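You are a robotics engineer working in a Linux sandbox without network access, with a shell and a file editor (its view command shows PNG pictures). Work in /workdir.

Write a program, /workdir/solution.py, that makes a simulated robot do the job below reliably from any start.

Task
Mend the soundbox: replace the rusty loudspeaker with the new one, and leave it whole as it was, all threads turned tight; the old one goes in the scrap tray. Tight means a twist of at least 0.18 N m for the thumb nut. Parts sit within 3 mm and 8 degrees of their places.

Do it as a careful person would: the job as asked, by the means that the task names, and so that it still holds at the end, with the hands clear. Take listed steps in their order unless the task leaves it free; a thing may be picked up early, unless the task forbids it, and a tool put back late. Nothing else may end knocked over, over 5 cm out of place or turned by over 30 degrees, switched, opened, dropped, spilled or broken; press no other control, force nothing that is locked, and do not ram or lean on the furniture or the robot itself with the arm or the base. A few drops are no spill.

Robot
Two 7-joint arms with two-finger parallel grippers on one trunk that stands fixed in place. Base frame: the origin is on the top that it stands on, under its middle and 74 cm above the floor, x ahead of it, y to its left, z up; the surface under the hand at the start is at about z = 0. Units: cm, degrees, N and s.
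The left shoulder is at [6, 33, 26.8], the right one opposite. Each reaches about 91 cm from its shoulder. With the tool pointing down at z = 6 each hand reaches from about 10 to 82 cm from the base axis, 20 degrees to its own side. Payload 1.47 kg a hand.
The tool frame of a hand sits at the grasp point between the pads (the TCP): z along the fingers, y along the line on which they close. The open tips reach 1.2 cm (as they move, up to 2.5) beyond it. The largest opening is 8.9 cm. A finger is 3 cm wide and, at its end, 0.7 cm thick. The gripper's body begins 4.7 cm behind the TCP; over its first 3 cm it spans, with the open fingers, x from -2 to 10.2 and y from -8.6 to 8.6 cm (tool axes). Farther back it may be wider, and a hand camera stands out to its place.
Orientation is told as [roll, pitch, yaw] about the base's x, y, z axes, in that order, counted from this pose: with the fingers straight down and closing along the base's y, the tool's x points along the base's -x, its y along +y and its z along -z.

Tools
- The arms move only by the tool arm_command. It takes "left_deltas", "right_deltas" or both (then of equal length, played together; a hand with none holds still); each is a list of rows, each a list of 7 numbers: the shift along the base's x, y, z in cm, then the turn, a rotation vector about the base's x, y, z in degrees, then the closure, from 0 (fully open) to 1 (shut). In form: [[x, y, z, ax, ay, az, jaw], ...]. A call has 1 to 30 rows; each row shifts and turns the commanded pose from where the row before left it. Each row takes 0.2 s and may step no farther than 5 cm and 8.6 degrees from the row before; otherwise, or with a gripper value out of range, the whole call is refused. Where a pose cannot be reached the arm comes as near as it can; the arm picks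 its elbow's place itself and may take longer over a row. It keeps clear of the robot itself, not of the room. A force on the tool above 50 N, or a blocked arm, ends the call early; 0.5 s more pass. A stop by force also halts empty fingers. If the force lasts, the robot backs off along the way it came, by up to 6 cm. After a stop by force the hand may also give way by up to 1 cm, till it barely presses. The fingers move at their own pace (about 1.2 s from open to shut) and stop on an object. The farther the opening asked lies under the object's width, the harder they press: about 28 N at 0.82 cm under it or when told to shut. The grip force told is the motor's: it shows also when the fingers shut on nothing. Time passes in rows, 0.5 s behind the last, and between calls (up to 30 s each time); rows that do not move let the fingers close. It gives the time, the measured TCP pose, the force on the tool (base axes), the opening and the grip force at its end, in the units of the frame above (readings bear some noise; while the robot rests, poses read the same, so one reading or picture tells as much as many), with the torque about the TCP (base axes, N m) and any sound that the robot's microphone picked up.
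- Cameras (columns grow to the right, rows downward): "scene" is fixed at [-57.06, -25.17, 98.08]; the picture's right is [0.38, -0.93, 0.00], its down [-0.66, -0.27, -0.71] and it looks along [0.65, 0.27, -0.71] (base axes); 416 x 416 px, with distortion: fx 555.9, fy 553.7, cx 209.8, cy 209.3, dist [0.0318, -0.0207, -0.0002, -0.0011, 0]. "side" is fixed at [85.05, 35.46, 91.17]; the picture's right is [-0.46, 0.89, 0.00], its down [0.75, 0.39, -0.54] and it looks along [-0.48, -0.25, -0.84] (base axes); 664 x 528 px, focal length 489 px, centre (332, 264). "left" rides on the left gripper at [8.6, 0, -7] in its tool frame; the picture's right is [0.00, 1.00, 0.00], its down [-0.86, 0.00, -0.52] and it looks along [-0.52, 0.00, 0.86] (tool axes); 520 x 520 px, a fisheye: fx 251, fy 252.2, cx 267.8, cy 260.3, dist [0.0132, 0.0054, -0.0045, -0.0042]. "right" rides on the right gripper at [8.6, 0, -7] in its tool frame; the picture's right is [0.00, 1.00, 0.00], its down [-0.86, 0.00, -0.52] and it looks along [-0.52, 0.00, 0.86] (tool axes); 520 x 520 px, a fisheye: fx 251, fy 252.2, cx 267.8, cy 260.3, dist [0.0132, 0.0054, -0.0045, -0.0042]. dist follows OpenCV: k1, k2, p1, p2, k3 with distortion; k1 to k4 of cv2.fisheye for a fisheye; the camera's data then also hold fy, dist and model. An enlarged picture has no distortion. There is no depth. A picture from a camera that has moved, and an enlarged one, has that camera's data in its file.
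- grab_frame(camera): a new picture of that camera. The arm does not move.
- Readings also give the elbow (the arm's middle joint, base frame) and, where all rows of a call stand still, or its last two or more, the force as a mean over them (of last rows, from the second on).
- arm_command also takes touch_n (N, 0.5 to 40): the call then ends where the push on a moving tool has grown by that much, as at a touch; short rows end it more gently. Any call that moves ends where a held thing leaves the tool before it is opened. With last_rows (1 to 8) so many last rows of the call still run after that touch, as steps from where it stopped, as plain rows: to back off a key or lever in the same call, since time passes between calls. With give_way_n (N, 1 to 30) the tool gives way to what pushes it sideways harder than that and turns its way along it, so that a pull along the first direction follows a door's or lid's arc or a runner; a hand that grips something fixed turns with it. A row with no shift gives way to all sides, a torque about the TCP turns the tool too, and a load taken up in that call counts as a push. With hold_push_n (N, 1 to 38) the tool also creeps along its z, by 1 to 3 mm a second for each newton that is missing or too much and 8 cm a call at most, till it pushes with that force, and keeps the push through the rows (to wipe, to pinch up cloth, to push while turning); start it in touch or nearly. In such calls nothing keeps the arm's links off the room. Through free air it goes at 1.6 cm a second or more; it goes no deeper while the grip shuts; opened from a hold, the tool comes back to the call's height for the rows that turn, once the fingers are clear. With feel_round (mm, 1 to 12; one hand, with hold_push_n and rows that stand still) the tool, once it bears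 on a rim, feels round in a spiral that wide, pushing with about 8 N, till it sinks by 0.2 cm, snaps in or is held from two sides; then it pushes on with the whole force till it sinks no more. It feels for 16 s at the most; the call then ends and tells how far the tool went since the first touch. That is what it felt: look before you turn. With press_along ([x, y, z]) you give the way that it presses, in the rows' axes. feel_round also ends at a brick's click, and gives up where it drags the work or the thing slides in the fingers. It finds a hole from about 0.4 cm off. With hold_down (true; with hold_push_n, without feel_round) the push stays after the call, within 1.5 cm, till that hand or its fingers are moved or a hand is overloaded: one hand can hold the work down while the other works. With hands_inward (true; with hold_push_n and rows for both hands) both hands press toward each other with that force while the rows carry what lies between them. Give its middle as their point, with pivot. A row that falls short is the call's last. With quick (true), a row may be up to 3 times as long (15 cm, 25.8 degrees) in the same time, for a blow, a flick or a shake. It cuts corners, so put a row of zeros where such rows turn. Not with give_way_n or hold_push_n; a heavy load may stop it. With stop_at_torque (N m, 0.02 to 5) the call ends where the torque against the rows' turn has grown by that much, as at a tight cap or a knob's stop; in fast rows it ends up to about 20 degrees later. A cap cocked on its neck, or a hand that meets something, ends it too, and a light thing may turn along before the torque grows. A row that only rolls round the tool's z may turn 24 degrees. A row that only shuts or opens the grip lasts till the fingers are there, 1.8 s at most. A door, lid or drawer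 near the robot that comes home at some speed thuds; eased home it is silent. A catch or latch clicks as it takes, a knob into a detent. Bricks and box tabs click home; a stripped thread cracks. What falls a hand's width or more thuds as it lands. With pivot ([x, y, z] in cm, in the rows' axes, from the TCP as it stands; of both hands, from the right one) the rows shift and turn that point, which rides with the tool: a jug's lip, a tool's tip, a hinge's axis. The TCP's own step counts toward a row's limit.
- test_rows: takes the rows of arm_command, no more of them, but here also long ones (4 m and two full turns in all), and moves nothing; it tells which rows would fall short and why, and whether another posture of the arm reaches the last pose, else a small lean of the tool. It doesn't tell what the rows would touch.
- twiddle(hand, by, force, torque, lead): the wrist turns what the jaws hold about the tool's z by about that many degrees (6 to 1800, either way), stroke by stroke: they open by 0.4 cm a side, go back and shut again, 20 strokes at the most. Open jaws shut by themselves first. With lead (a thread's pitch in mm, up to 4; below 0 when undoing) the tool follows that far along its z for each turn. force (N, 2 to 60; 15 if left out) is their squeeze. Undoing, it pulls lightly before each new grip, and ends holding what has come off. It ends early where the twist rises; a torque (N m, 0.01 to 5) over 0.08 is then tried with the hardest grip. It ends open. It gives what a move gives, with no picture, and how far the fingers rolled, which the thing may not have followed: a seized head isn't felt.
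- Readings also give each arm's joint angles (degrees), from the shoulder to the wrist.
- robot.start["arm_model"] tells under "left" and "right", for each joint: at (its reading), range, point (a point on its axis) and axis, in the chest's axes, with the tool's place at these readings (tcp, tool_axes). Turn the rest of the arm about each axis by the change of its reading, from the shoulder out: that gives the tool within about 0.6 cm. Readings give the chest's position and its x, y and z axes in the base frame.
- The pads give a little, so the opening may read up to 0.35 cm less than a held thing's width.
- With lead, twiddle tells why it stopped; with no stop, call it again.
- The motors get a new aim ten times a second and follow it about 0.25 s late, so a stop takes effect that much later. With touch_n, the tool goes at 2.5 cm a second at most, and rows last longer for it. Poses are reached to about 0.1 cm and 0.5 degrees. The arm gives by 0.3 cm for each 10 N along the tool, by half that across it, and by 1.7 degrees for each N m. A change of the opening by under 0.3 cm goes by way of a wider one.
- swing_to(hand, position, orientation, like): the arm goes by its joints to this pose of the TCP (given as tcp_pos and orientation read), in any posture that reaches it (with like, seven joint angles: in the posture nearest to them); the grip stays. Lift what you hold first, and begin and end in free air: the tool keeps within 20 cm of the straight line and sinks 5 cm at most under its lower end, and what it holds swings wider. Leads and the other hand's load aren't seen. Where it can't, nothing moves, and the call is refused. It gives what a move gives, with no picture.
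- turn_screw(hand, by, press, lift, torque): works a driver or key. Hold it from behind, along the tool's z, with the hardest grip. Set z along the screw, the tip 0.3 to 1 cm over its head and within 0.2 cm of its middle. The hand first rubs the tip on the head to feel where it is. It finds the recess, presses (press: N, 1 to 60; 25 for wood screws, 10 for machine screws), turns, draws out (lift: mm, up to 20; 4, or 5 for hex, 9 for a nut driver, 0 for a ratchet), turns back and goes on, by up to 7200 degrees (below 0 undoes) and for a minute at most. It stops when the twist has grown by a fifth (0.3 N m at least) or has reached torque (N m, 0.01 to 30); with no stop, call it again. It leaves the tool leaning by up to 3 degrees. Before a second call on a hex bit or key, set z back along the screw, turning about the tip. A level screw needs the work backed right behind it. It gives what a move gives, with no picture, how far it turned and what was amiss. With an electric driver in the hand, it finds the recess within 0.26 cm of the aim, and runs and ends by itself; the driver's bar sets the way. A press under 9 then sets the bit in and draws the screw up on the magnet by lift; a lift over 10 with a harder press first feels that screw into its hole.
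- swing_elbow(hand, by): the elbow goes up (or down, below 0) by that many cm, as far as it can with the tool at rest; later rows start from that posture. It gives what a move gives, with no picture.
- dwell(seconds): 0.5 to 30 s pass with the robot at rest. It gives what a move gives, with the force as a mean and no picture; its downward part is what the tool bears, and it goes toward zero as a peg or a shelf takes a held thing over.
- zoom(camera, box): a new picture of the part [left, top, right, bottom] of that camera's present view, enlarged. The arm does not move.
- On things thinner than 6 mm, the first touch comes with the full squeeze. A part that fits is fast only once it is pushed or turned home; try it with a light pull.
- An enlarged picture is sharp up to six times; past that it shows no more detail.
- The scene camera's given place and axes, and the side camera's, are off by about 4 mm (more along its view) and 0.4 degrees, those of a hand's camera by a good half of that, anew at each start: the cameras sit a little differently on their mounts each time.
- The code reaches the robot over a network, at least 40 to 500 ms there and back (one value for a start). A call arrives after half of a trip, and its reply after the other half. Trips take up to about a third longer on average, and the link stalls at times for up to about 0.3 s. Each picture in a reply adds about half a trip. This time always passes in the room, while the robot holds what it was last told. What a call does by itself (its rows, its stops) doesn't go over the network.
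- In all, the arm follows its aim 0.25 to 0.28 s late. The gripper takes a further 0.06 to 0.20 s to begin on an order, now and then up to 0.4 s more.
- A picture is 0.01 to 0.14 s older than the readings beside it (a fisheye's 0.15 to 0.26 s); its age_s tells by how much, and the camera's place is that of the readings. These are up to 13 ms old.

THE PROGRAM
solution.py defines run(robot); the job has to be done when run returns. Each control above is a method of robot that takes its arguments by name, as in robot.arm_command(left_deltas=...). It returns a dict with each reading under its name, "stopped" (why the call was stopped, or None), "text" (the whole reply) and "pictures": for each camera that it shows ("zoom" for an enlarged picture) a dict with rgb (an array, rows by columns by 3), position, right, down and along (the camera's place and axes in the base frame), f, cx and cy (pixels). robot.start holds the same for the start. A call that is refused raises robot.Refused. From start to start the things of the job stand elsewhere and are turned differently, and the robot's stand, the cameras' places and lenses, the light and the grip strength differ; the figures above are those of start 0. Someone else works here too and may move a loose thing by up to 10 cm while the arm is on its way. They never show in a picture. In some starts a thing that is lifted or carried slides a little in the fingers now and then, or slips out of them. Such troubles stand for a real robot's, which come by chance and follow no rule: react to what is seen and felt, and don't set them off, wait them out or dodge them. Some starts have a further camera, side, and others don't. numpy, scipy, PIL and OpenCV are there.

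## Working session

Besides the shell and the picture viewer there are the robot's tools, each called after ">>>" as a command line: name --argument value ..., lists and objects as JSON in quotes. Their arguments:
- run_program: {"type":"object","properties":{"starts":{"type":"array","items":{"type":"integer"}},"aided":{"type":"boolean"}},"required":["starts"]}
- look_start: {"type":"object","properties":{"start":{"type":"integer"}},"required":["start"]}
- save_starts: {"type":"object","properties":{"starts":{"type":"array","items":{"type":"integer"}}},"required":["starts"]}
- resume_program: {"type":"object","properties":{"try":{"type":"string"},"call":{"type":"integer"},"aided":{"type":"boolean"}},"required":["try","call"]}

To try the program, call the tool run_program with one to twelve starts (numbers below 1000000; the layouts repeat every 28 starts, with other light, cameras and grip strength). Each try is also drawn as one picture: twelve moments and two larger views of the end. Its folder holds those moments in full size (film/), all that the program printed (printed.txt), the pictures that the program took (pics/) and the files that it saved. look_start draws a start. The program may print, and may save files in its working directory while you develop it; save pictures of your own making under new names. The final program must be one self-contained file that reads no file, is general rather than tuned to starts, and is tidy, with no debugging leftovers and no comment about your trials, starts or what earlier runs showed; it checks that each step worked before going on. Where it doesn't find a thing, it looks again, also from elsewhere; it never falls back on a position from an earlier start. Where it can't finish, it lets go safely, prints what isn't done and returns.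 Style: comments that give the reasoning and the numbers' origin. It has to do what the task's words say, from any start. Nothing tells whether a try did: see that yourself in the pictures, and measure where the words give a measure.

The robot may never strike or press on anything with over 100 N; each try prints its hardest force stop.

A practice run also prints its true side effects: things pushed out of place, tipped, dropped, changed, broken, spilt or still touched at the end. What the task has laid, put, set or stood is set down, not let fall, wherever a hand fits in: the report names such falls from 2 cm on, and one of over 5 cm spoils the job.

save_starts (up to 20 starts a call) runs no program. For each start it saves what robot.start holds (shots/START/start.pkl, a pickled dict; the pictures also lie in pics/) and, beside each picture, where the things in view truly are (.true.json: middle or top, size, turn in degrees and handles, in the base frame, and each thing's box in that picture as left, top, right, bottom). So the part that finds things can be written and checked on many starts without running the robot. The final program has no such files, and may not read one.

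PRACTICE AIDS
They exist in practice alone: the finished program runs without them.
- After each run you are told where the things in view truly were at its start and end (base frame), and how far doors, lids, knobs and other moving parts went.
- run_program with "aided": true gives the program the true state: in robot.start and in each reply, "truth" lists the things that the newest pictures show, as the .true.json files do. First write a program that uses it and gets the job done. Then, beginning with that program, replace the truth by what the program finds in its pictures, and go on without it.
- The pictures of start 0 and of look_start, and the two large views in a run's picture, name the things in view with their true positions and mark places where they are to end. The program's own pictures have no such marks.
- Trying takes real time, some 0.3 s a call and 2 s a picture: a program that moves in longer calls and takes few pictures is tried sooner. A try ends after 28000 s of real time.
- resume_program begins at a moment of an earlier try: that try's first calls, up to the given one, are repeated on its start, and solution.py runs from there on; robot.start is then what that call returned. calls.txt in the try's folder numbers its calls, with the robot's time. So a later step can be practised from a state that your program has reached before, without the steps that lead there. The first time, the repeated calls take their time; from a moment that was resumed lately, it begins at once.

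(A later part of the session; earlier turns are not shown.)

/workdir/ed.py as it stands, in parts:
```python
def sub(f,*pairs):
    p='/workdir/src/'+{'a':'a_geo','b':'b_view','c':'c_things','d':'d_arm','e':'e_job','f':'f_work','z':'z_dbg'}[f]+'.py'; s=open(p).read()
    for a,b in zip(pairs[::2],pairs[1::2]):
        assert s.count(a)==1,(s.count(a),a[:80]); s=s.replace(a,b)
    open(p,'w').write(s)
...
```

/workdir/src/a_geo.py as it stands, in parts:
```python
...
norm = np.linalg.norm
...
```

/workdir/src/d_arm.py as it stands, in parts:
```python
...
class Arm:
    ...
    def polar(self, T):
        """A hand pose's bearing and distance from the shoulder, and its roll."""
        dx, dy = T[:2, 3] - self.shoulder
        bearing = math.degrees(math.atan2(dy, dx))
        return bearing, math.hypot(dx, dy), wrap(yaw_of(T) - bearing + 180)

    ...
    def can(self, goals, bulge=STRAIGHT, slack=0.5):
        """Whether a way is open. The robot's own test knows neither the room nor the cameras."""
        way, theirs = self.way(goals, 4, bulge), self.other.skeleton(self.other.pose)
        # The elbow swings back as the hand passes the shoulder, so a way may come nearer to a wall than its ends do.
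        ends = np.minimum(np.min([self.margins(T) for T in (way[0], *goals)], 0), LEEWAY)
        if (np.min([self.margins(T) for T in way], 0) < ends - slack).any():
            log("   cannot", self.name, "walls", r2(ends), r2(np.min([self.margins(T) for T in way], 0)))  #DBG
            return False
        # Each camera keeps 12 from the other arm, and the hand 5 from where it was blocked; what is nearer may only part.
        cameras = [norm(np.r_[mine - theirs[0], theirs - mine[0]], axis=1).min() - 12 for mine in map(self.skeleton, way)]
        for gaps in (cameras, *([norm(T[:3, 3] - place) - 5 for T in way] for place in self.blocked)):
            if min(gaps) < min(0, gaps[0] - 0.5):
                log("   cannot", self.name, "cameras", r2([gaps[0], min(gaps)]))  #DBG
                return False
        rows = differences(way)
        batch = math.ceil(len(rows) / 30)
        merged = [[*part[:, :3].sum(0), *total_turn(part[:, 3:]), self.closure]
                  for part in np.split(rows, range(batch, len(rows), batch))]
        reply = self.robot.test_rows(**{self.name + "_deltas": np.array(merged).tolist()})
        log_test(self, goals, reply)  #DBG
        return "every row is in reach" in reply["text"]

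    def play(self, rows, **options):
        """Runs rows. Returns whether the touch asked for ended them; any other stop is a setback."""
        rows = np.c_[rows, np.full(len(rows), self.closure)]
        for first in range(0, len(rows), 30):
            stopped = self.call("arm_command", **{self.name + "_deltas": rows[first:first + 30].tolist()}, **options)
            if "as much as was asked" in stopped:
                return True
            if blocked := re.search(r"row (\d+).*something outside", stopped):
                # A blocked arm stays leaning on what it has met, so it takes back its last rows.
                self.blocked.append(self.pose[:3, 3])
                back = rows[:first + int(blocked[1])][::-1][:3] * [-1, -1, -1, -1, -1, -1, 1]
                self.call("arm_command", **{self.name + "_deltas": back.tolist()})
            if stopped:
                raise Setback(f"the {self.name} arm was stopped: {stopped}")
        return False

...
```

```bash
cd /workdir && cat src/e_job.py; cat run_begin.py
```

```text
# ---------------------------------------------------------------------------------------------------------------------
# Seeing
# ---------------------------------------------------------------------------------------------------------------------

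CLEAR = STUD_TOP + 2.5  # the height at which fingertips and carried parts pass over the work
GOOD_EDGES = 0.62  # a thing in plain view shows over 0.7 of its edges, a wrong guess seldom over 0.5


class Bench:
    """The robot at its table: what is where, and how to look at it and get to it."""

    def __init__(self, robot):
        self.robot, self.readings = robot, dict(robot.start)
        self.arms = {name: Arm(robot, self.readings, name) for name in ("left", "right")}
        self.arm = self.arms["left"]
        self.arm.other, self.arms["right"].other = self.arms["right"], self.arm
        self.panel, self.tray, self.cover, self.strap = make_panel(), make_tray(), make_cover(), make_strap()
        self.old, self.new = make_speaker("rusty loudspeaker", "rust"), make_speaker("new loudspeaker", "brass")
        self.nuts = [make_nut(), make_nut()]
        self.things = [self.panel, self.tray, self.cover, self.strap, self.old, self.new, *self.nuts]
        # The parts on the panel, each with its place in the panel's axes.
        self.built = {part: pose((0, 0, part.seat)) for part in (self.old, self.strap, self.cover)}
        self.built.update({nut: pose((x, 0, nut.seat)) for nut, x in zip(self.nuts, (STUD_X, -STUD_X))})
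        self.carried, self.held = None, None  # the part in the hand, and its pose in the hand's axes
        self.calibrated = False

        views = {name: View(picture) for name, picture in robot.start["pictures"].items()}
        self.table_colours = {name: view.table_colour for name, view in views.items()}
        # The room is open right behind the robot, where the cameras are, and where the hands start.
        free = [(-25, 45), (-25, -45), *(view.eye[:2] for view in views.values())]
        free += [arm.pose[:2, 3] + 7 * heading(angle) for arm in self.arms.values() for angle in range(0, 360, 45)]
        self.table = self.arm.table = self.arm.other.table = Table(free)
        for name, view in views.items():
            self.table.add(self.mounted(view, name))

    def mounted(self, view, camera):
        """Gives a hand camera's view its calibration and its fingers. The TCP's reading is truer than its told place."""
        if camera in self.arms:
            arm = self.arms[camera]
            view.hand = view.camera @ inv(CAMERA_MOUNT)
            view.hand[:3, 3] = arm.pose[:3, 3]
            view.camera, view.focal = view.hand @ arm.mount, view.focal * arm.focal_share
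            view.screens = [(hand_shape(arm.gap), view.hand)]
        return view

    def wide(self, camera):
        picture = self.robot.grab_frame(camera=camera)["pictures"][camera]
        view = self.mounted(View(picture, self.table_colours[camera]), camera)
        self.table.add(view)
        return view

    def enlarged(self, points, camera=None):
        """An enlarged picture that takes in the points, or None where most of them are out of that camera's field."""
        camera = camera or self.arm.name
        lens = View(self.robot.start["pictures"][camera], self.table_colours[camera])
        if camera in self.arms:
            lens.camera = self.arms[camera].pose @ self.arms[camera].mount
        if not lens.inside(lens.project(points.mean(0)), 25) or lens.inside(lens.project(points)).mean() < 0.5:
            return None
        # The enlargement is a flat picture that spans the box's corners; 45 degrees off the axis it grows too coarse.
        local = apply(inv(lens.camera), points)
        flat = local[:, :2] / np.maximum(local[:, 2:], 1)
        limit = max(1.0, abs(flat.mean(0)).max() + 0.4)
        flat = np.clip(flat, -limit, limit)
        middle, half = (flat.min(0) + flat.max(0)) / 2, max(np.ptp(flat, axis=0).max() / 2, 0.09)
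        corners = lens.project(apply(lens.camera, np.c_[rectangle(2 * half, 2 * half, *middle), np.ones(4)]), limit=1.4)
        size = lens.rgb.shape[1::-1]
        box = np.r_[np.clip(np.sort(corners, axis=0)[1], 0, size), np.clip(np.sort(corners, axis=0)[2], 0, size)]
        picture = self.robot.zoom(camera=camera, box=box.tolist())
        return self.mounted(View(picture["pictures"]["zoom"], self.table_colours[camera]), camera)

    def screens(self, thing, T):
        """What may hide a thing at the pose T: the part in the hand, and what is built on the panel."""
        screens = [(self.carried, self.arm.pose @ self.held)] if self.carried not in (None, thing) else []
        panel = T if thing is self.panel else self.panel.pose
        if panel is not None:
            screens += [(part, panel @ place) for part, place in self.built.items() if part is not thing]
            screens += [(self.panel, panel)] * (thing is not self.panel)
        return screens

    def note(self, thing, T):
        """Keeps a thing's new pose, with the same end first as before."""
        if thing.pose is not None:
            T = T @ pose(yaw=round((yaw_of(thing.pose) - yaw_of(T)) / thing.symmetry) * thing.symmetry)
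        thing.pose = T
        if thing is self.panel:
            for part, place in self.built.items():
                part.pose = T @ place

    def recognise(self, thing, view, guesses, freedom):
        """Fits a thing in a picture, and keeps its pose if edges and colours both bear it out."""
        screens = self.screens(thing, guesses[0])
        T, edges = best_fit(view, thing, guesses, freedom, screens)
        if thing in self.nuts and tilt_of(T) > 20:
            # The guesses can't cover every turn of a leaning nut about its own axis.
            T, edges = best_fit(view, thing, [T @ pose(yaw=yaw) for yaw in (0, 8, 15, 22)], freedom, screens)
        colours = colour_score(view, thing, T, self.screens(thing, T))
        log_fit(self, view, thing, T, edges, colours)  #DBG
        if edges < GOOD_EDGES or edges + colours < 1.3 or self.is_mistaken(thing, T, view):
            return False
        rest = thing.seat if thing in self.built else 0
        resting = not thing.width or abs(T[2, 3] - rest) < 0.25 and tilt_of(T) < 3
        # During the calibration the camera's error in distance is left in the pose: the next picture will show it too.
        if resting and (self.calibrated or thing is not self.panel):
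            T = at_known_height(view, thing, T, rest, screens)
        self.note(thing, T)
        return True

    def check(self, thing, view=None):
        """Looks whether a thing is about where it should be, and measures it there."""
        view = view or self.enlarged(thing.corners(thing.pose, 1.2))
        freedom = LOOSE if thing.width else FLAT
        if thing in self.nuts and tilt_of(thing.pose) < 5:
            freedom = (0.6, 0.6, 0.2, 2, 2, 8)
        return view is not None and self.recognise(thing, view, nearby(thing, thing.pose), freedom)

    def is_mistaken(self, thing, T, view):
        """Whether a nut at the pose T would be in line with the other nut, or with the brass of the new speaker."""
        if thing not in self.nuts:
            return False
        others = [(apply(nut.pose, NUT_MIDDLE), 1.3) for nut in self.nuts if nut is not thing]
        others += [(apply(self.new.pose, (x, 0, 1)), 2) for x in (-5, 0, 5)] * (self.new not in self.built)
        ray = apply(T, NUT_MIDDLE) - view.eye
        return any(norm(np.cross(middle - view.eye, ray)) < radius * norm(ray) for middle, radius in others)

    def spot(self, thing, view, camera):
        """Seeks a thing in a wide picture, and enlarges the likeliest places to make sure."""
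        near, radius = ((35, 0), 62) if thing.pose is None else (thing.pose[:3, 3], 40)
        found = search(view, thing, near, radius)
        if self.panel.pose is not None and thing.width:
            # A part that has slipped may have come to lie on the work.
            top = max([self.panel.size[2]] + [part.seat + min(part.size[2], 4.5) for part in self.built if part.seat < thing.seat])
            found += search(view, thing, self.panel.pose[:3, 3], 10, top, 2)
        ranked = []
        for score, T in found:
            if not self.is_mistaken(thing, T, view):
                guesses = leanings(view, thing, T)[::3] if thing.width else [T]
                ranked.append((score + best_fit(view, thing, guesses, LOOSE if thing.width else FLAT, self.screens(thing, T))[1] / 2, T))
        for _, T in sorted(ranked, key=lambda entry: -entry[0])[:2]:
            close = self.enlarged(thing.corners(T, 3), camera)
            if close is None:
                continue
            for _, T in search(close, thing, T[:3, 3], 3, T[2, 3], 1 + (thing in self.nuts)):
                # Half hidden by a finger, a nut printed on the leaflet could pass for a real one.
                if self.is_mistaken(thing, T, close) or thing in self.nuts and close.sees(thing.corners(T)).mean() < 0.7:
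                    continue
                turned = [T @ pose((x, 0, 0), yaw) for x in (0, 0.5, -0.5) for yaw in (0, 7, -7)]
                if thing.width:
                    guesses, freedom = leanings(close, thing, T) + turned, LOOSE
                else:
                    # Where edges run side by side a first fit may catch on the wrong one, so a second starts around it.
                    guesses, freedom = nearby(thing, best_fit(close, thing, turned, FLAT, self.screens(thing, T))[0]), FLAT
                if self.recognise(thing, close, guesses, freedom):
                    return True
        return False

    def find(self, things, arms):
        """Looks for things through every camera, and then from new viewpoints with the given arms."""
        missing, unseen = list(things), norm(self.table.points[..., :2] - (25, 0), axis=2) < 60
        cameras = sorted(self.table_colours, key=lambda name: (name != self.arm.name, name not in self.arms))
        for _ in range(7):
            for camera in cameras:
                view = self.wide(camera)
                missing = [thing for thing in missing if not self.spot(thing, view, camera)]
                if not missing:
                    return
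                if camera in self.arms:
                    unseen &= ~self.table.in_sight(view, 40)
            cameras = [self.change_viewpoint(arms, unseen).name]
        raise Setback(f"the {missing[0].name} is nowhere to be seen")

    def change_viewpoint(self, arms, unseen):
        """Takes one of the hands to the safe pose that shows most of what is unseen; returns its arm."""
        lens, options = View(self.robot.start["pictures"]["left"], np.zeros(3)), []
        cells = self.table.points[unseen & ndimage.binary_fill_holes(ndimage.binary_dilation(self.table.bare, iterations=8))][::7]
        for arm, bearing, distance, roll in product(arms, range(-90, 91, 18), (26, 36, 48), (-110, -55, 0, 55, 110)):
            goal = arm.from_polar(bearing, distance, HIGH, roll)
            # While both hands look round, each keeps to its side: arms that have crossed can't get past each other.
            if arm.clearance(goal) > LEEWAY and (len(arms) == 1 or arm.side * goal[1, 3] > -5):
                lens.camera = goal @ CAMERA_MOUNT
                steep = norm(cells[:, :2] - lens.eye[:2], axis=1) < 0.8 * lens.eye[2]
                options.append(((steep & (lens.project(cells)[:, 1] < 340) & lens.sees(cells)).sum(), arm, goal))
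        for arm in arms:
            arm.rise(HIGH)
        for _, arm, goal in sorted(options, key=lambda option: -option[0])[:80]:
            if arm.try_move(goal):
                return arm
        raise Setback("there is no safe place to look from")

    # -----------------------------------------------------------------------------------------------------------------
    # Getting about
    # -----------------------------------------------------------------------------------------------------------------

    def awkwardness(self, T):
        """0 for an easy hand pose; it grows with the roll, near the ends of the reach and near walls."""
        arm = self.arm
        _, distance, roll = arm.polar(T @ WRIST)
        cost = (roll / 130) ** 4 + max(0, 24 - distance) / 4 + max(0, distance - 62) / 6
        return cost + max(0, -arm.clearance(raised(T, 8)))

    def obstruction(self, hand, gap, part):
        """How deep the hand, at a pose and an opening, would be in the table or in things other than a part."""
        points = apply(hand, hand_underside(gap))
        others = [thing for thing in self.things if thing is not part and norm(thing.pose[:2, 3] - hand[:2, 3]) < 25]
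        return max([0.1 - points[:, 2].min(), 0] + [thing.depth(apply(inv(thing.pose), points)) for thing in others])

    def make_way(self, sites):
        """Parks the idle arm high, clear of the walls, and far from the lines along which the other one reaches."""
        idle, options = self.arm.other, []
        reach = np.concatenate([np.linspace(self.arm.shoulder, site[:2], 12) for site in sites])
        for bearing, distance, roll in product(range(-90, 91, 10), (23, 28, 34, 42), (-100, -50, 0, 50, 100)):
            goal = idle.from_polar(bearing, distance, HIGH + 9, roll)
            if idle.clearance(goal) > LEEWAY:
                room = min(norm(reach - point[:2], axis=1).min() for point in (goal[:, 3], (goal @ CAMERA_MOUNT)[:, 3]))
                options.append((min(room, 34) - 0.05 * norm(goal[:2, 3] - idle.pose[:2, 3]) - 0.005 * abs(roll - idle.roll), goal))
        for _, goal in sorted(options, key=lambda option: -option[0])[:40]:
            if idle.try_move(goal):
                return

    def travel_height(self):
        lowest = self.carried.corners(self.held)[:, 2].min() if self.carried else 0
        return CLEAR + max(2.5, -lowest)

    def go(self, options):
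        """Of some options, each a pose to go to and those to follow, goes to the first within reach, and returns it."""
        arm = self.arm
        sites = [arm.pose[:, 3], self.panel.pose[:, 3], options[0][0][:, 3]]
        # The table's edge need not be a wall, so in the last resort a way may pass a little beyond it.
        for remedy, bulges, slack in ((None, [STRAIGHT, (7, 0, 0)], 0.5), (lambda: self.make_way(sites), DETOURS, 0.5), (arm.unwind, DETOURS, 6)):
            if remedy:
                remedy()
            for (hover, *goals), bulge in product(options, bulges):
                near = norm(hover[:2, 3] - arm.pose[:2, 3]) < 1.5
                z = max(hover[2, 3], arm.pose[2, 3] if near or arm.pose[2, 3] > 26 else self.travel_height())
                arm.rise(z)
                start, way = arm.pose, [at_height(hover, z), hover]
                if arm.can(way + goals, bulge, slack):
                    # Where a wall could be, the hand goes slowly and stops at a touch.
                    gently = {"touch_n": 10} if arm.clearance(hover) < 0 else {}
                    log("   WALL", round(arm.clearance(hover), 1)) if gently else 0  #DBG
                    if arm.move(*way, bulge=bulge, **gently):
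                        arm.move(start)
                        raise Setback("the hand has touched something on its way")
                    return (hover, *goals)
        raise Setback("the place is out of reach")

    def begin(self):
        """Finds the work, chooses the arm for it, and calibrates that arm's camera."""
        for arm in self.arms.values():
            # The wrists start near the end of their roll, where the elbow would swing out to make up for it.
            arm.unwind()
        self.find([self.panel, self.new, self.tray], list(self.arms.values()))
        sites = [thing.pose[:, 3] for thing in (*self.nuts, self.new, self.tray)]

        def unfitness(arm):
            distances = np.array([norm(site[:2] - arm.shoulder) for site in sites])
            return (np.maximum(20 - distances, 0) * 4 + np.maximum(distances - 55, 0)).sum() + distances.mean() / 10

        self.arm = min(self.arms.values(), key=unfitness)
        self.make_way(sites)
        self.calibrate()

    def view_panel(self, roll=None, shift=0.0, z=19.0):
        """Brings the camera over the panel, from where all its outline shows, and measures it; returns the picture."""
        for _ in range(3):
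            middle = pose([*self.panel.pose[:2, 3], z], yaw_of(self.panel.pose))
            if roll is None:
                poses = sorted((middle, middle @ pose(yaw=180)), key=self.awkwardness)
            else:
                poses = [self.arm.from_polar(*self.arm.polar(middle)[:2], z, share * roll) for share in (1, 0.5, 0)]
            self.go([[T @ pose((x, y, 0))] for T in poses for x, y in ((4, shift), (0, 0))])
            view = self.enlarged(self.panel.corners(self.panel.pose, 0.5))
            if self.check(self.panel, view):
                return view
            self.find([self.panel], [self.arm])
        raise Setback("the panel could not be measured")

    def calibrate(self):
        """The camera sits some mm off its told place. Its true mount is the one with which all views of the box agree."""
        arm, seen = self.arm, []
        sense = 1 if arm.roll > 0 else -1
        for roll, shift, z in ((85, 0, 29), (85, 0, 16), (30, 4, 16), (-30, -4, 16), (-85, 0, 19)):
            view = self.view_panel(sense * roll, shift, z)
            # Each view is first fitted freely on its own, to find out which edge is which.
            for thing in (self.panel, self.cover):
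                screens = self.screens(thing, thing.pose)
                T, _ = fit([view], thing, thing.pose, (0.5, 0.5, 0.5, 0.5, 0.5, 2), screens, (10, 6, 4, 3, 2))
                seen.append((thing, Edges(view, thing, T, screens, 8).match(2), view.focal))

        level = pose([*self.panel.pose[:2, 3], 0], yaw_of(self.panel.pose))

        def misfit(x):
            panel = level @ pose((x[7], x[8], 0), x[9])
            poses = {self.panel: panel, self.cover: panel @ pose((x[10], x[11], self.cover.seat), x[12])}
            errors = [x[:7] / [0.3, 0.3, 0.5, 0.3, 0.3, 0.3, 0.005]]
            for thing, edges, focal in seen:
                edges.view.focal = focal * (1 + x[6])
                errors.append(edges.misfit(poses[thing], edges.view.hand @ CAMERA_MOUNT @ nudge(x[:6])) * edges.trust ** 0.5)
            return np.concatenate(errors)

        result = least_squares(misfit, np.zeros(13), loss="soft_l1", x_scale=[1] * 6 + [0.01] + [1] * 6, max_nfev=30)
        log("calibration", r2(result.x[:6]), round(result.x[6], 4), r2(result.x[7:]), np.percentile(abs(result.fun), 85).round(2))  #DBG
        if np.percentile(abs(result.fun), 85) > 1.5:
            raise Setback("the views of the box disagree, as if it had been moved in between")
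        arm.mount, arm.focal_share, self.calibrated = CAMERA_MOUNT @ nudge(result.x[:6]), 1 + result.x[6], True
        self.note(self.panel, level @ pose((*result.x[7:9], 0), result.x[9]))


# ---- practice only: the first step, and then a forced tour of viewpoints with both arms
def run(robot):
    b = Mender(robot)
    unwinds = []
    _find = b.find
    def find(things, arms):
        _find(things, arms)
        if len(things) == 3:
            unseen = norm(b.table.points[..., :2] - (25, 0), axis=2) < 60
            for k in range(TOUR):
                arm = b.change_viewpoint(arms, unseen)
                unseen &= ~b.table.in_sight(b.wide(arm.name), 40)
    b.find = find
    b.calibrate = lambda: b.view_panel()
    try:
        b.begin()
    except (Setback, robot.Refused) as e:
        print("SETBACK", e)
TOUR = 8
```

```bash
cd /workdir && cat src/f_work.py
```

```text
# ---------------------------------------------------------------------------------------------------------------------
# The job
# ---------------------------------------------------------------------------------------------------------------------

PITCH = 0.8  # of the nuts' thread, in mm
# N m. 0.18 is asked for; jolts in the wrist can end a stroke up to 0.07 early, and the pads slip at about 0.5.
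TIGHT, FIRM = 0.26, 0.35
STROKE = 90
TURNS = 9  # at the most; the thread has between six and seven
THREAD_LENGTH = 0.45  # a nut drops freely down its stud till it is this far over its seat

# Places (x, y, turn) on the tray's floor of 19 x 12 that leave the speaker's 13.4 x 5 at least 1 cm of room.
IN_TRAY = [(0, 0, 0), (0, 0, 20), (0, 0, -20), (1.5, 1.5, 0), (1.5, -1.5, 0), (-1.5, 1.5, 0), (-1.5, -1.5, 0)]

# Where to aim next when a part lands on the studs' tips: again at the middle, then on ever wider rings around it.
AIMS = [(0, 0)] * 3 + [tuple(radius * heading(angle + turn)) for radius, turn in ((0.07, 0), (0.12, 45), (0.17, 0), (0.23, 45))
                       for angle in (0, 180, 90, 270)]

# A nut tips from its head onto its rim once turned by 70 degrees, and from its rim onto its hub once turned by 20. At a
# pitch of 45 the corners of the pads still reach down to it, and at -34 the camera still clears the table.
GRIP_PITCH, RELEASE_PITCH = 45, -34
PAD_CORNER, PAD_TIP = (1.1, 0, -2.3), (0, 0, -2.15)


def is_upright(nut):
    """The shape is fitted hub down, so that a nut on its head seems sunk into the table by its hub's 0.5 or more."""
    return tilt_of(nut.pose) <= 8 and nut.pose[2, 3] > -0.42


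class Mender(Bench):
    """Takes the soundbox apart and builds it up again with one hand, looking before and after each step."""

    def __init__(self, robot):
        super().__init__(robot)
        self.places = dict(self.built)
        self.places[self.new] = self.places[self.old]
        self.label = None
        self.lost = None  # a part that has slipped out of the fingers, till it is fit to be picked up again
        self.rolling = None  # the point of the pads at which a nut is held to be rolled over
        self.failed_grips, self.failed_spots = [], []

    def steps(self):
        """What is to be done, in the order of the leaflet: (what it is for, how, with which part)."""
        return [("take off the", self.take_off, part) for part in (*self.nuts, self.cover, self.strap)] + [
            ("scrap the", self.scrap, self.old)] + [
            ("fit the", self.build_in, part) for part in (self.new, self.strap, self.cover, *self.nuts)]

    # -----------------------------------------------------------------------------------------------------------------
    # Taking hold
    # -----------------------------------------------------------------------------------------------------------------

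    def grips(self, part):
        """The hand poses that hold a part across its width, the handiest first."""
        middle = part.pose @ pose((0, 0, part.grip))
        if part in self.built:
            middle = pose(middle[:3, 3], yaw_of(self.panel.pose if part in self.nuts else middle))
            return sorted((middle, middle @ pose(yaw=180)), key=self.awkwardness)
        options = []
        # Where something is in the way, the hand may shift along the pads, or lean about the line on which they close.
        leans = [(0, 0)] + [(lean, 0.4) for lean in (0, 18, -18, 33, -33)]
        for turn, shift, (lean, lift) in product(range(0, 360, part.symmetry), (0, 0.6, -0.6), leans):
            grip = middle @ pose(yaw=turn) @ pose((shift, 0, 0)) @ pitched(lean, (0, 0, -1.8)) @ pose((0, 0, lift))
            cost = self.awkwardness(grip) + 2 * (abs(shift) + lift) + abs(lean) / 8 + max(0, tilt_of(grip) - 25) / 4
            cost += 8 * min(self.obstruction(grip, part.width + 1.8, part), 2)
            cost += 4 * sum(norm(six_of(inv(failed) @ grip) / [1, 1, 1, 20, 20, 50]) < 1 for failed in self.failed_grips)
            if part not in (self.old, *self.nuts):
                cost += self.seats(part, inv(pose((0, 0, part.grip), turn)))[0][0]
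            options.append((cost, grip))
        return [grip for _, grip in sorted(options, key=lambda option: option[0])[:12]]

    def seats(self, part, held):
        """The ways a held part can go on the panel, as (cost, place), the best first. End for end costs a new grip."""
        options = []
        for turn in range(0, 360, part.symmetry):
            place = self.places[part] @ pose(yaw=turn)
            hand = self.panel.pose @ place @ inv(held)
            # The panel is measured best with the camera over its middle line.
            askew = abs(wrap(yaw_of(hand) - yaw_of(self.panel.pose), 180)) / 20
            options.append((self.awkwardness(hand) + (askew if part in self.nuts else 1.2 * (turn > 0)), place))
        return sorted(options, key=lambda option: option[0])

    def approach(self, part):
        """Brings the open fingers down around a part, following it if it has been moved."""
        arm = self.arm
        if arm.is_wound:
            arm.unwind()
        for _ in range(5):
            if part in self.nuts and part not in self.built and not self.lost and not is_upright(part):
                self.lost = part
                raise Setback("the thumb nut has fallen over")
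            if part in self.built:
                self.view_panel()
            _, grip = self.go([(grip @ pose((0, 0, 7 if part in self.built else 10)), grip) for grip in self.grips(part)])
            arm.spread(part.width + 1.8)
            offset = inv(part.pose) @ grip
            for height in (2.5, 0):
                expected = part.pose
                view = self.enlarged(part.corners(part.pose, 1.2))
                if not self.check(part, view):
                    arm.rise(self.travel_height() + 4)
                    self.find([self.panel] * (part in self.built) + [part], [arm])
                    break
                if norm(part.pose[:3, 3] - expected[:3, 3]) > 1.5:
                    break
                if height and part in (self.old, self.new) and self.is_reversed(part, view):
                    part.pose = part.pose @ pose(yaw=180)
                    break
                grip = part.pose @ offset if part not in self.nuts else pose(part.pose[:3, 3] - expected[:3, 3]) @ grip
                if part in self.built or tilt_of(grip) < 3:
                    grip = pose(grip[:3, 3], yaw_of(grip))
                if arm.move(grip @ pose((0, 0, height)), step=0.5 if height else 0.25, touch_n=5):
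                    self.failed_grips.append(grip)
                    arm.move(arm.pose @ pose((0, 0, 4)), step=1)
                    break
            else:
                arm.settle(grip, 0.07)
                return
        raise Setback(f"the fingers could not get around the {part.name}")

    def is_reversed(self, speaker, view):
        """Nothing but the label on its magnet tells a speaker's ends apart; they are counted as the old one's were."""
        x, y = np.meshgrid(np.linspace(-1.2, 1.2, 48), np.linspace(-0.5, 0.5, 20))
        light = view.at(view.project(apply(speaker.pose, np.dstack([x, y, 0 * x + speaker.size[2]]))), view.tints)[..., 2]
        label = cv2.GaussianBlur(light, (0, 0), 0.8) - cv2.GaussianBlur(light, (0, 0), 3)
        if self.label is None:
            self.label = label[2:-2, 2:-2]
        same, turned = (cv2.matchTemplate(image, self.label, cv2.TM_CCOEFF_NORMED).max() for image in (label, cv2.flip(label, -1)))
        log("   label", r2([same, turned]))  #DBG
        return turned > same + 0.05

    def take(self, part):
        """Picks up a part from wherever it is, and lifts it clear of the work."""
        if self.carried is part:
            return
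        self.approach(part)
        arm, held = self.arm, inv(self.arm.pose) @ part.pose
        if part in self.nuts and part in self.built and not self.undo_nut():
            raise Setback("the thumb nut did not come off")
        arm.spread(0)
        if abs(arm.gap - part.width) > 0.4:
            arm.spread(part.width + 2.2)
            raise Setback(f"the fingers missed the {part.name}")
        held[1, 3] = 0
        self.carried, self.held = part, held
        self.built.pop(part, None)
        self.lift()
        self.measure_hold()

    def lift(self):
        """Lifts the part in the hand clear of the work. One that holds fast, as a nut in its thread does, is left there."""
        arm, part, start = self.arm, self.carried, self.arm.pose
        if arm.rise(self.travel_height(), touch_n=10):
            arm.move(start, step=0.5, touch_n=12)
            self.let_go()
            if norm((self.panel.pose @ self.places[part] - part.pose)[:2, 3]) < 1:
                self.built[part] = self.places[part]
            raise Setback(f"the {part.name} is stuck")

    def measure_hold(self):
        """Finds how the part sits in the hand, for it can slide along the pads. Returns whether it could be made out."""
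        part, arm = self.carried, self.arm
        if arm.gap < part.width - 0.6:
            raise Setback(f"the {part.name} has slipped out of the fingers")
        expected = arm.pose @ self.held
        view = self.enlarged(part.corners(expected, 0.6))
        slides = [(0, 0, 0)] + [(x, z, 0) for x in (-0.8, -0.4, 0, 0.4, 0.8) for z in (0, -0.5) if x or z]
        slides += [(0, 0, pitch) for pitch in (-14, -7, 7, 14)] * (part not in self.nuts)
        guesses = [arm.pose @ nudge([x, 0, z, 0, pitch, 0]) @ self.held for x, z, pitch in slides]
        freedom = (0.5, 0.15, 0.4, 1, 5, 2)
        if part in self.nuts:
            guesses, freedom = [T @ pose(yaw=yaw) for T in guesses for yaw in (0, 15)], (0.4, 0.4, 0.15, 1.5, 1.5, 8)
        T, edges = best_fit(view, part, guesses, freedom, [(self.panel, self.panel.pose)])
        log_fit(self, view, part, T, edges, tag="held")  #DBG
        if edges < 0.45:
            return False
        self.held, part.pose = inv(view.hand) @ T, T
        log("   held", r2(six_of(self.held)))  #DBG
        return True

    def confirm_hold(self):
        """A part that has turned so far in the fingers that it can't be measured is laid down to be gripped anew."""
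        part = self.carried
        if not self.measure_hold():
            self.put_aside(part)
            raise Setback(f"the {part.name} has turned in the fingers")

    def let_go(self):
        part, arm = self.carried, self.arm
        part.pose, self.carried = arm.pose @ self.held, None
        arm.spread(part.width + 1.6)

    def stroke(self, by, **options):
        """Turns the nut between the fingers by one stroke; returns why that ended.

        Left to itself the wrist would roll on to its end, where the elbow swings out and the camera meets the arm's
        base. So the open fingers first go back, by whole flats of the nut, till the stroke lies about the roll 0.
        """
        arm = self.arm
        arm.closure = closure_for(self.nuts[0].width + 1.2)
        flats = round((by / 2 - arm.polar(arm.pose)[2]) / 30)
        arm.play(np.r_[np.zeros((1, 6)), np.tile([0, 0, 0, 0, 0, math.copysign(7.5, flats)], (4 * abs(flats), 1))])
        return arm.call("twiddle", hand=arm.name, by=by, lead=math.copysign(PITCH, by), **options)

    def undo_nut(self):
        """Unscrews the nut, with a pull of 6 N after each turn: a free nut drags with 2 at most, the box lifts at 11."""
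        arm = self.arm
        for _ in range(TURNS):
            for _ in range(360 // STROKE):
                if stopped := self.stroke(-STROKE):
                    return "come off" in stopped
            arm.spread(0)
            start = arm.pose
            if not arm.move(raised(start, 0.6), step=0.08, touch_n=6):
                return True
            arm.move(start, step=0.1)
        return False

    def tighten_nut(self):
        """Runs the nut down, nips it up, and makes sure that it then stands against the torque instead of turning on."""
        nipped = False
        for _ in range(TURNS * 360 // STROKE):
            stopped = self.stroke(STROKE, torque=TIGHT)
            if "rose to the torque" in stopped:
                if nipped and self.readings["fingers rolled"] < 30:
                    return True
                self.stroke(STROKE, torque=FIRM)
                nipped = True
            elif stopped:
                break
        return False

    # -----------------------------------------------------------------------------------------------------------------
    # Setting down
    # -----------------------------------------------------------------------------------------------------------------

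    def set_down(self, targets):
        """Lowers the part in the hand at the first of the target poses that can be reached, till it rests, and lets go."""
        arm, part = self.arm, self.carried
        hands = [T @ inv(self.held) for T in targets]
        _, hand = self.go([(at_height(hand, self.travel_height()), hand) for hand in hands])
        target = hand @ self.held
        self.measure_hold()
        if part in self.nuts:
            target = pose(target[:3, 3], yaw_of(part.pose))
        hand = target @ inv(self.held)
        if not arm.move(at_height(hand, arm.pose[2, 3]), raised(hand, 0.7), step=0.5, touch_n=4):
            arm.move(raised(hand, -0.25), step=0.1, touch_n=2.5)
        # An early touch comes either from a part that has slid in the fingers, or from something under it.
        if arm.pose[2, 3] > hand[2, 3] + 0.6 and self.measure_hold() and part.corners(part.pose)[:, 2].min() > target[2, 3] + 0.6:
            self.failed_spots.append(target[:2, 3])
            raise Setback(f"something is in the way under the {part.name}")
        if arm.gap < part.width - 0.6:
            raise Setback(f"the {part.name} has slipped out of the fingers")
        self.let_go()
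        arm.rise(hand[2, 3] + 10)
        # Till it is seen to lie flat, the part counts as lost.
        lost, self.lost = self.lost, part
        if not self.check(part):
            self.find([part], [arm])
        if tilt_of(part.pose) > 8:
            raise Setback(f"the {part.name} does not lie flat")
        self.lost = lost

    def free_spots(self, part, pitch=0, turn=0):
        """Poses on bare table for the part in the hand: in easy reach, near the panel, with room to pitch or turn the hand."""
        arm, table, rows = self.arm, self.table, np.linspace(-1, 1, 5)[:, None]
        self.wide(arm.name)
        lying = [thing for thing in self.things if thing not in self.built and thing is not part]
        room = table.distance(~table.bare | table.under([thing for thing in lying if thing.size[1] > 3], 0.5))
        headroom = table.distance(table.hidden(self.things))
        others = np.concatenate([apply(thing.pose, rows * [thing.size[0] / 2 - 1, 0, 0])[:, :2] for thing in lying]
                                + [[spot] for spot in self.failed_spots] + [[arm.other.pose[:2, 3]]])

        xy = table.points[::2, ::2, :2].reshape(-1, 2)
        distance = norm(xy - arm.shoulder, axis=1)
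        wrist = distance - (pitched(pitch) @ WRIST)[0, 3]
        xy = xy[(room(xy) > 4) & (np.minimum(distance, wrist) > 20) & (np.maximum(distance, wrist) < 68)]
        cost = np.maximum(10 - room(xy), 0) / 2 + norm(xy - self.panel.pose[:2, 3], axis=1) / 15
        cost += np.maximum(8 - norm(xy[:, None] - others, axis=2).min(1), 0)
        cost += np.maximum(22 - norm(xy - arm.other.pose[:2, 3], axis=1), 0) / 4
        # The mast stands at the origin, and the gap between it and an arm's base is hardly wider than the hand.
        cost += np.maximum(22 - norm(xy, axis=1), 0) / 2 + np.maximum(14 - xy[:, 0], 0) / 2
        # The hand travels lower than the leaflet's top, and its camera stands out by 12.6.
        for start in (arm.pose[:2, 3], self.panel.pose[:2, 3]):
            cost += 2 * np.maximum(12.6 - headroom(np.linspace(start, xy, 12)), 0).mean(0)

        options = []
        # Only at a roll of 0 does the hand pitch in the arm's own plane; at others the elbow would swing out.
        for index, roll in product(np.argsort(cost)[:150], [0] if pitch else range(-90, 91, 30)):
            hand = arm.from_polar(*arm.polar(pose((*xy[index], 0)))[:2], part.grip, roll)
            T, leaning = pose((*xy[index], 0), yaw_of(hand @ self.held)), hand @ pose(yaw=turn) @ pitched(pitch)
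            line = np.r_[apply(T, rows * [part.size[0] / 2 - 1, 0, 0]), apply(leaning, (rows + 1) * [0, 0, 8])][:, :2]
            around = min(room(line).min(), norm(line[:, None] - others, axis=2).min() - 3) - part.size[1] / 2
            if around > 1 and not (pitch and (arm.clearance(leaning) < 0 or headroom(line).min() < 9)):
                options.append((cost[index] + max(0, 3.5 - around) + max(map(self.awkwardness, (hand, leaning))), T))
        if not options:
            self.change_viewpoint([arm], ~table.bare)
            raise Setback(f"there is no room for the {part.name}")
        best = [T for _, T in sorted(options, key=lambda option: option[0])[:120]]
        return best[::math.ceil(len(best) / 12)]

    def put_aside(self, part, pitch=0, turn=0):
        self.take(part)
        self.set_down(self.free_spots(part, pitch, turn))

    def take_off(self, part):
        # A nut that has slipped has already been stood on open table.
        if part in self.built or self.carried or part not in self.nuts:
            self.put_aside(part)

    def scrap(self, part):
        """Lays the old speaker in the tray. The tray is measured from beside it, where the speaker does not hide it."""
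        self.take(part)
        for _ in range(3):
            targets = [self.tray.pose @ pose((x, y, 0.4), turn + skew) for turn in (0, 180) for x, y, skew in IN_TRAY]
            targets.sort(key=lambda T: self.awkwardness(T @ inv(self.held)) + norm(six_of(inv(self.tray.pose) @ T)[:2]) / 2
                         + abs(wrap(yaw_of(T) - yaw_of(self.tray.pose), 180)) / 20)
            hands = [T @ inv(self.held) for T in targets]
            self.go([(at_height(hand @ pose((x, 0, 0)), self.travel_height() + 1), hand) for hand in hands for x in (6, 0)])
            expected = self.tray.pose
            if not self.check(self.tray):
                self.find([self.tray], [self.arm])
            elif norm(self.tray.pose[:2, 3] - expected[:2, 3]) < 1.5:
                break
        self.set_down([self.tray.pose @ inv(expected) @ T for T in targets])
        if not self.is_scrapped():
            raise Setback(f"the {part.name} is not in the tray")

    def is_scrapped(self):
        self.arm.rise(CLEAR + 10)
        if not self.check(self.tray):
            self.find([self.tray, self.old], [self.arm])
        return (abs(self.old.corners(inv(self.tray.pose) @ self.old.pose)[:4]) < (10, 6.5, 2)).all()

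    # -----------------------------------------------------------------------------------------------------------------
    # Building in
    # -----------------------------------------------------------------------------------------------------------------

    def onto_studs(self, part):
        """Lowers the part in the hand over the studs and down to its seat; returns its place on the panel."""
        arm, tips = self.arm, STUD_TOP - part.plate - part.seat
        places = [place for _, place in self.seats(part, self.held)]
        hands = [self.panel.pose @ place @ inv(self.held) for place in places]
        _, chosen = self.go([(at_height(hand, self.travel_height()), hand) for hand in hands])
        place = next(place for place, hand in zip(places, hands) if hand is chosen)

        def hand(height, aim=(0, 0)):
            return self.panel.pose @ pose((*aim, height)) @ place @ inv(self.held)

        for misses, aim in enumerate(AIMS):
            self.confirm_hold()
            if part in self.nuts:
                place = pose(place[:3, 3], yaw_of(inv(self.panel.pose) @ part.pose))
            if not self.check(self.panel) or norm(hand(0)[:2, 3] - arm.pose[:2, 3]) > 3:
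                # Either the panel has been moved, or from here the part in the hand hides too much of it.
                self.view_panel(z=self.travel_height() + 2)
                self.go([(at_height(hand(0), self.travel_height()), hand(0))])
            clear = at_height(hand(0, aim), max(arm.pose[2, 3], hand(tips + 0.8)[2, 3]))
            if not arm.move(clear, hand(tips + 0.25, aim), step=0.5, touch_n=5):
                arm.settle(hand(tips + 0.25, aim), 0.04)
                touched = arm.move(hand(tips - 0.6, aim), step=0.1, touch_n=3)
                log("   AIM", part.name, r2(aim), "off", r2(six_of(inv(hand(tips)) @ arm.pose)), touched)  #DBG
                if misses and part in self.nuts and arm.pose[2, 3] > hand(tips - 0.35)[2, 3]:
                    # A nut's bore has less play than the joints have, so from the second miss on it is felt for.
                    arm.feel_round()
                    aim = (inv(self.panel.pose) @ arm.pose @ self.held - place)[:2, 3]
                    log("   FELT", r2(aim), r2(six_of(inv(hand(tips)) @ arm.pose)))  #DBG
                if arm.pose[2, 3] < hand(tips - 0.35)[2, 3]:
                    break
            arm.rise(hand(tips + 1.2)[2, 3])
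        else:
            raise Setback(f"the {part.name} does not go over the studs")

        rest = THREAD_LENGTH if part in self.nuts else 0
        for _ in range(5):
            # A stud that rubs in its hole may end a move early.
            if arm.pose[2, 3] > hand(rest + 0.8)[2, 3] and arm.move(hand(rest + 0.5, aim), step=0.4, touch_n=7):
                continue
            arm.move(hand(rest - 0.25, aim), step=0.1, touch_n=4)
            log("   SEAT", part.name, r2(six_of(inv(hand(rest)) @ arm.pose)))  #DBG
            self.measure_hold()
            if arm.pose[2, 3] < hand(rest + 0.2)[2, 3]:
                return place
        raise Setback(f"the {part.name} does not go down to its seat")

    def build_in(self, part):
        if not (part in self.built and self.is_seated(part)):
            self.take(part)
            if part not in self.nuts and abs(yaw_of(self.seats(part, self.held)[0][1])) > 90:
                # To go in the way round it was, it has to be held from the other side.
                self.put_aside(part, turn=180)
                self.take(part)
            self.built[part] = self.onto_studs(part)
        if part in self.nuts:
            # The wrist turns about its own axis, so a nut that has slid in the fingers is gripped anew.
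            if self.carried and (norm(self.held[:3, 3] + [0, 0, part.grip]) > 0.3 or tilt_of(self.held) > 4 or self.arm.is_wound):
                self.let_go()
            if self.carried is None:
                self.approach(part)
            self.carried = None
            tight = self.tighten_nut()
            self.arm.spread(part.width + 1.6)
            if not tight:
                raise Setback("the thumb nut did not come tight")
        elif self.carried:
            self.let_go()
        self.arm.rise(CLEAR + 4)
        if not self.is_seated(part):
            raise Setback(f"the {part.name} does not sit in its place")

    def is_seated(self, part):
        """Looks whether a part lies in its place on the panel, well within the 3 mm and 8 degrees allowed."""
        view = self.view_panel()
        if not (self.check(part, view) or self.check(part)):
            return False
        error = inv(self.panel.pose @ self.built[part]) @ part.pose
        log("   SEATED", part.name, r2(six_of(error)))  #DBG
        return norm(error[:2, 3]) < 0.25 and abs(error[2, 3]) < 0.25 and tilt_of(error) < 4

    # -----------------------------------------------------------------------------------------------------------------
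    # When something goes wrong
    # -----------------------------------------------------------------------------------------------------------------

    def recover(self):
        """Gets the hand clear of the work, and looks for the part that it held if that is gone."""
        part, arm = self.carried, self.arm
        if part is not None and arm.gap < part.width - 0.6:
            part.pose = pose((*arm.pose[:2, 3], 0), yaw_of(arm.pose @ self.held))
            self.lost, self.carried, self.rolling = part, None, None
        if self.carried:
            self.lift()
        elif arm.closure == 1:
            arm.spread(arm.gap + 1.6)
        arm.rise(self.travel_height())
        if self.lost and not self.carried:
            self.look_down_for(self.lost)
        if self.lost in self.nuts:
            self.stand_up(self.lost)
        self.lost = None

    def look_down_for(self, part):
        arm = self.arm
        arm.rise(CLEAR + 8)
        arm.move(pose(arm.pose[:3, 3], yaw_of(arm.pose)))
        arm.spread(8.85)
        self.find([part], [arm])

    def stand_up(self, nut):
        """A nut may fall on its rim or its head. It is taken to open table, where its height tells, and rolled over."""
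        if not self.carried and norm(six_of(inv(self.panel.pose @ self.places[nut]) @ nut.pose)[:5] / [1, 1, 3, 30, 30]) < 0.4:
            # It has dropped onto its stud, and may have caught the thread.
            self.built[nut] = self.places[nut]
            return
        other, in_the_open, room_to_pitch = self.nuts[nut is self.nuts[0]], False, False
        for _ in range(12):
            tilt, on_head = tilt_of(nut.pose), not is_upright(nut)
            crowded = not self.carried and other not in self.built and norm((other.pose - nut.pose)[:2, 3]) < 4.5
            if self.carried is other or crowded:
                # It has rolled up against the other nut, which leaves no room for a finger.
                self.put_aside(other)
                self.find([nut], [self.arm])
            elif self.rolling:
                self.tip_out(nut)
                in_the_open, room_to_pitch = True, False
            elif not self.carried and 70 < tilt < 110:
                self.grip_to_roll(nut, yaw_of(nut.pose[:, 2:]), 180, PAD_TIP, 0)
            elif self.carried or tilt > 8 or not in_the_open or on_head and not room_to_pitch:
                self.put_aside(nut, GRIP_PITCH)
                in_the_open = room_to_pitch = True
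            elif on_head:
                self.grip_to_roll(nut, yaw_of(nut.pose), 30, PAD_CORNER, GRIP_PITCH)
            else:
                return
        raise Setback("the thumb nut could not be stood up")

    def grip_to_roll(self, nut, yaw, period, point, pitch):
        """Picks a nut up with a point of the pads, at the roll nearest to 0, so that it is rolled on and never back."""
        arm, middle = self.arm, apply(nut.pose, NUT_MIDDLE)
        bearing, distance, roll = arm.polar(pose(middle, yaw))
        grip = arm.from_polar(bearing, distance, middle[2], wrap(roll, period)) @ pitched(pitch) @ inv(pose(point))
        self.go([(at_height(grip, CLEAR + 2), grip)])
        if not pitch and self.check(nut):
            grip = pose(apply(nut.pose, NUT_MIDDLE) - middle) @ grip
        arm.spread(nut.width + 1.4)
        log("   TIP", r2(apply(nut.pose, NUT_MIDDLE)), pitch, round(arm.polar(grip)[2]))  #DBG
        if arm.move(raised(grip, 1), step=0.5, touch_n=4) or arm.move(grip, step=0.1, touch_n=2.5):
            arm.move(raised(arm.pose, 0.2))
        arm.spread(0)
        if abs(arm.gap - nut.width) > 0.4:
            arm.spread(nut.width + 1.4)
            raise Setback("the fingers missed the thumb nut")
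        self.carried, self.held, self.rolling = nut, inv(arm.pose) @ nut.pose, point
        arm.rise(self.travel_height())

    def tip_out(self, nut):
        """Sets the nut down on open table with the hand pitched the other way."""
        arm, point = self.arm, self.rolling
        middles = [arm.from_polar(*arm.polar(T)[:2], nut.width / 2, 0) for T in self.free_spots(nut, RELEASE_PITCH)]
        _, hand = self.go([(at_height(T, self.travel_height()), T @ pitched(RELEASE_PITCH) @ inv(pose(point))) for T in middles])
        arm.move(at_height(hand, arm.pose[2, 3]))
        if not arm.move(raised(hand, 1), step=0.5, touch_n=4):
            arm.move(raised(hand, -0.8), step=0.15, touch_n=2.5)
        nut.pose, self.carried, self.rolling = pose([*apply(hand, point)[:2], 0]), None, None
        arm.spread(nut.width + 1.4)
        self.look_down_for(nut)

    def withdraw(self):
        """Lays down what is still in the hand, and lifts the hand away from the work."""
        try:
            if self.rolling:
                self.tip_out(self.carried)
            elif self.carried:
                self.put_aside(self.carried)
        except (Setback, self.robot.Refused) as trouble:
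            print(f"The hand could not be emptied: {trouble}.")
        self.arm.rise(30)


def run(robot):
    mender = Mender(robot)
    steps = [("find the", lambda _: mender.begin(), mender.panel), *mender.steps()]
    for index, (verb, action, part) in enumerate(steps):
        log("STEP", verb, part.name)  #DBG
        for attempt in range(12):
            try:
                if attempt:
                    mender.recover()
                action(part)
                break
            except (Setback, robot.Refused) as trouble:
                print(f"Trying to {verb} {part.name}: {trouble}.")
                log("SETBACK", trouble); dump(mender, index) if attempt < 2 else 0  #DBG
        else:
            print("Not done: " + "; ".join(f"{verb} {part.name}" for verb, _, part in steps[index:]) + ".")
            break
    else:
        print("The soundbox is mended.")
    mender.withdraw()
```

```bash
cd /workdir && for s in 188 20 180; do echo == $s; tail -12 runs/055_start$s/log.txt | cut -c1-250; tail -12 runs/055_start$s/printed.txt | cut -c1-200; done
```

```text
== 188
   cannot right cameras [17.87 -10.55]
   cannot right cameras [17.87 -8.86]
   cannot right cameras [17.87 -8.55]
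   cannot right cameras [17.87 -10.52]
   cannot right walls [2.50 2.50 2.50 2.50 2.50] [21.55 17.16 14.26 15.26 1.31]
   cannot right walls [2.50 2.50 2.50 2.50 2.50] [21.69 17.16 14.26 15.26 -1.18]
   cannot right walls [2.50 2.50 2.50 2.50 2.50] [21.75 17.16 13.45 15.26 1.89]
   cannot right cameras [17.87 -6.39]
   cannot right cameras [17.87 -9.68]
   cannot right cameras [17.87 -11.15]
   cannot right walls [2.50 2.50 2.50 2.50 2.50] [21.58 15.29 18.42 15.26 -8.69]
   cannot right walls [2.50 2.50 2.50 2.50 2.50] [22.55 15.29 18.42 15.26 -0.54]
SETBACK row 22 steps farther than a row can; nothing moved
== 20
   cannot left walls [2.50 2.50 2.50 2.50 2.50] [16.21 5.50 10.70 5.50 -1.64]
   cannot left walls [2.50 2.50 2.50 2.50 2.50] [16.12 5.21 7.42 5.19 0.64]
   cannot left walls [2.50 2.50 2.50 2.50 2.50] [9.49 -1.51 1.75 -1.51 1.56]
   cannot left walls [2.50 2.50 2.50 2.50 2.50] [9.12 4.23 12.48 3.85 1.05]
   cannot left walls [2.50 2.50 2.50 2.50 2.50] [8.46 0.90 10.76 -0.69 2.61]
   cannot left walls [2.50 2.50 2.50 2.50 2.50] [1.40 -5.79 4.27 -7.58 2.81]
   cannot left walls [2.50 2.50 2.50 2.50 2.50] [4.92 7.37 2.00 3.85 1.04]
   cannot left walls [2.50 2.50 2.50 2.50 2.50] [4.70 0.54 -3.27 -0.71 2.59]
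   cannot left walls [2.50 2.50 2.50 2.50 2.50] [0.40 -6.44 -9.47 -7.63 2.81]
   cannot left walls [2.50 2.50 2.50 2.50 2.50] [13.93 4.77 4.58 3.85 1.04]
   cannot left walls [2.50 2.50 2.50 2.50 2.50] [10.11 -0.61 4.37 -0.68 2.60]
   cannot left walls [2.50 2.50 2.50 2.50 2.50] [3.14 -7.41 -0.61 -7.63 2.81]
SETBACK row 10 steps farther than a row can; nothing moved
== 180
   cannot right cameras [0.64 -4.68]
   cannot right cameras [0.64 -10.06]
   cannot right cameras [0.64 -9.67]
   cannot right cameras [0.64 -5.37]
   cannot right cameras [0.64 -9.92]
   cannot right cameras [0.64 -8.71]
25 l arm 30  [49.24 14.32 39.12] [0.0, 0.0, -131.6] F [-0.7, -0.2, 0.2] gap 8.88 e 0 j -6 72  
27 l arm 7  [51.83 18.18 39.18] [0.0, 0.0, -88.1] F [0.0, 0.1, 1.3] gap 8.88 e 0 j -9 110  
31 r arm 14  [6.06 3.09 39.06] [-0.2, 0.1, -35.0] F [0.8, -0.7, 0.9] gap 8.86 e 6 j 24 -65  
38 r arm 28  [42.13 -33.16 39.31] [0.3, 0.1, 124.8] F [-0.3, 0.7, 0.0] gap 8.86 e 2 j 7 52  
43 r arm 21  [5.93 -58.90 38.69] [-0.1, 0.0, -20.0] F [0.6, 0.8, -0.6] gap 8.86 e -8 j -15 124  
44 r arm 1  [5.80 -58.93 38.97] [-0.2, 0.0, -20.0] F [0.0, -0.6, 0.1] gap 8.86 e -8 j -15 124  
SETBACK row 13 steps farther than a row can; nothing moved
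```

```bash
cd /workdir && cat > /tmp/e1.py <<'EOF'
import sys; sys.path.insert(0,'/workdir')
from ed import *
sub('d', '''        rows = np.c_[rows, np.full(len(rows), self.closure)]
''', '''        # A row may step 5 cm and 8.6 degrees at the most; a longer one is cut into equal parts.
        rows = np.array(rows, float)
        parts = 1 + np.maximum(norm(rows[:, :3], axis=1) // 4.9, norm(rows[:, 3:], axis=1) // 8.5).astype(int)
        rows = np.c_[np.repeat(rows / parts[:, None], parts, axis=0), np.full(parts.sum(), self.closure)]
''',
'''        # Each camera keeps 12 from the other arm, and the hand 5 from where it was blocked; what is nearer may only part.
        cameras = [norm(np.r_[mine - theirs[0], theirs - mine[0]], axis=1).min() - 12 for mine in map(self.skeleton, way)]
        for gaps in (cameras, *([norm(T[:3, 3] - place) - 5 for T in way] for place in self.blocked)):
''', '''        # Each camera keeps 12 from the other arm, and the hand 12 from its shoulder's axis, about which the whole arm would
        # whirl, and 5 from where it was blocked. What is nearer already may only part.
        cameras = [norm(np.r_[mine - theirs[0], theirs - mine[0]], axis=1).min() - 12 for mine in map(self.skeleton, way)]
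        shoulder = [self.polar(T)[1] - 12 for T in way]
        for gaps in (cameras, shoulder, *([norm(T[:3, 3] - place) - 5 for T in way] for place in self.blocked)):
''')
EOF
python3 /tmp/e1.py && python3 build.py run_begin.py && grep -n "shoulder" src/e_job.py | head
```

```text
1717 lines
210:        reach = np.concatenate([np.linspace(self.arm.shoulder, site[:2], 12) for site in sites])
256:            distances = np.array([norm(site[:2] - arm.shoulder) for site in sites])
```

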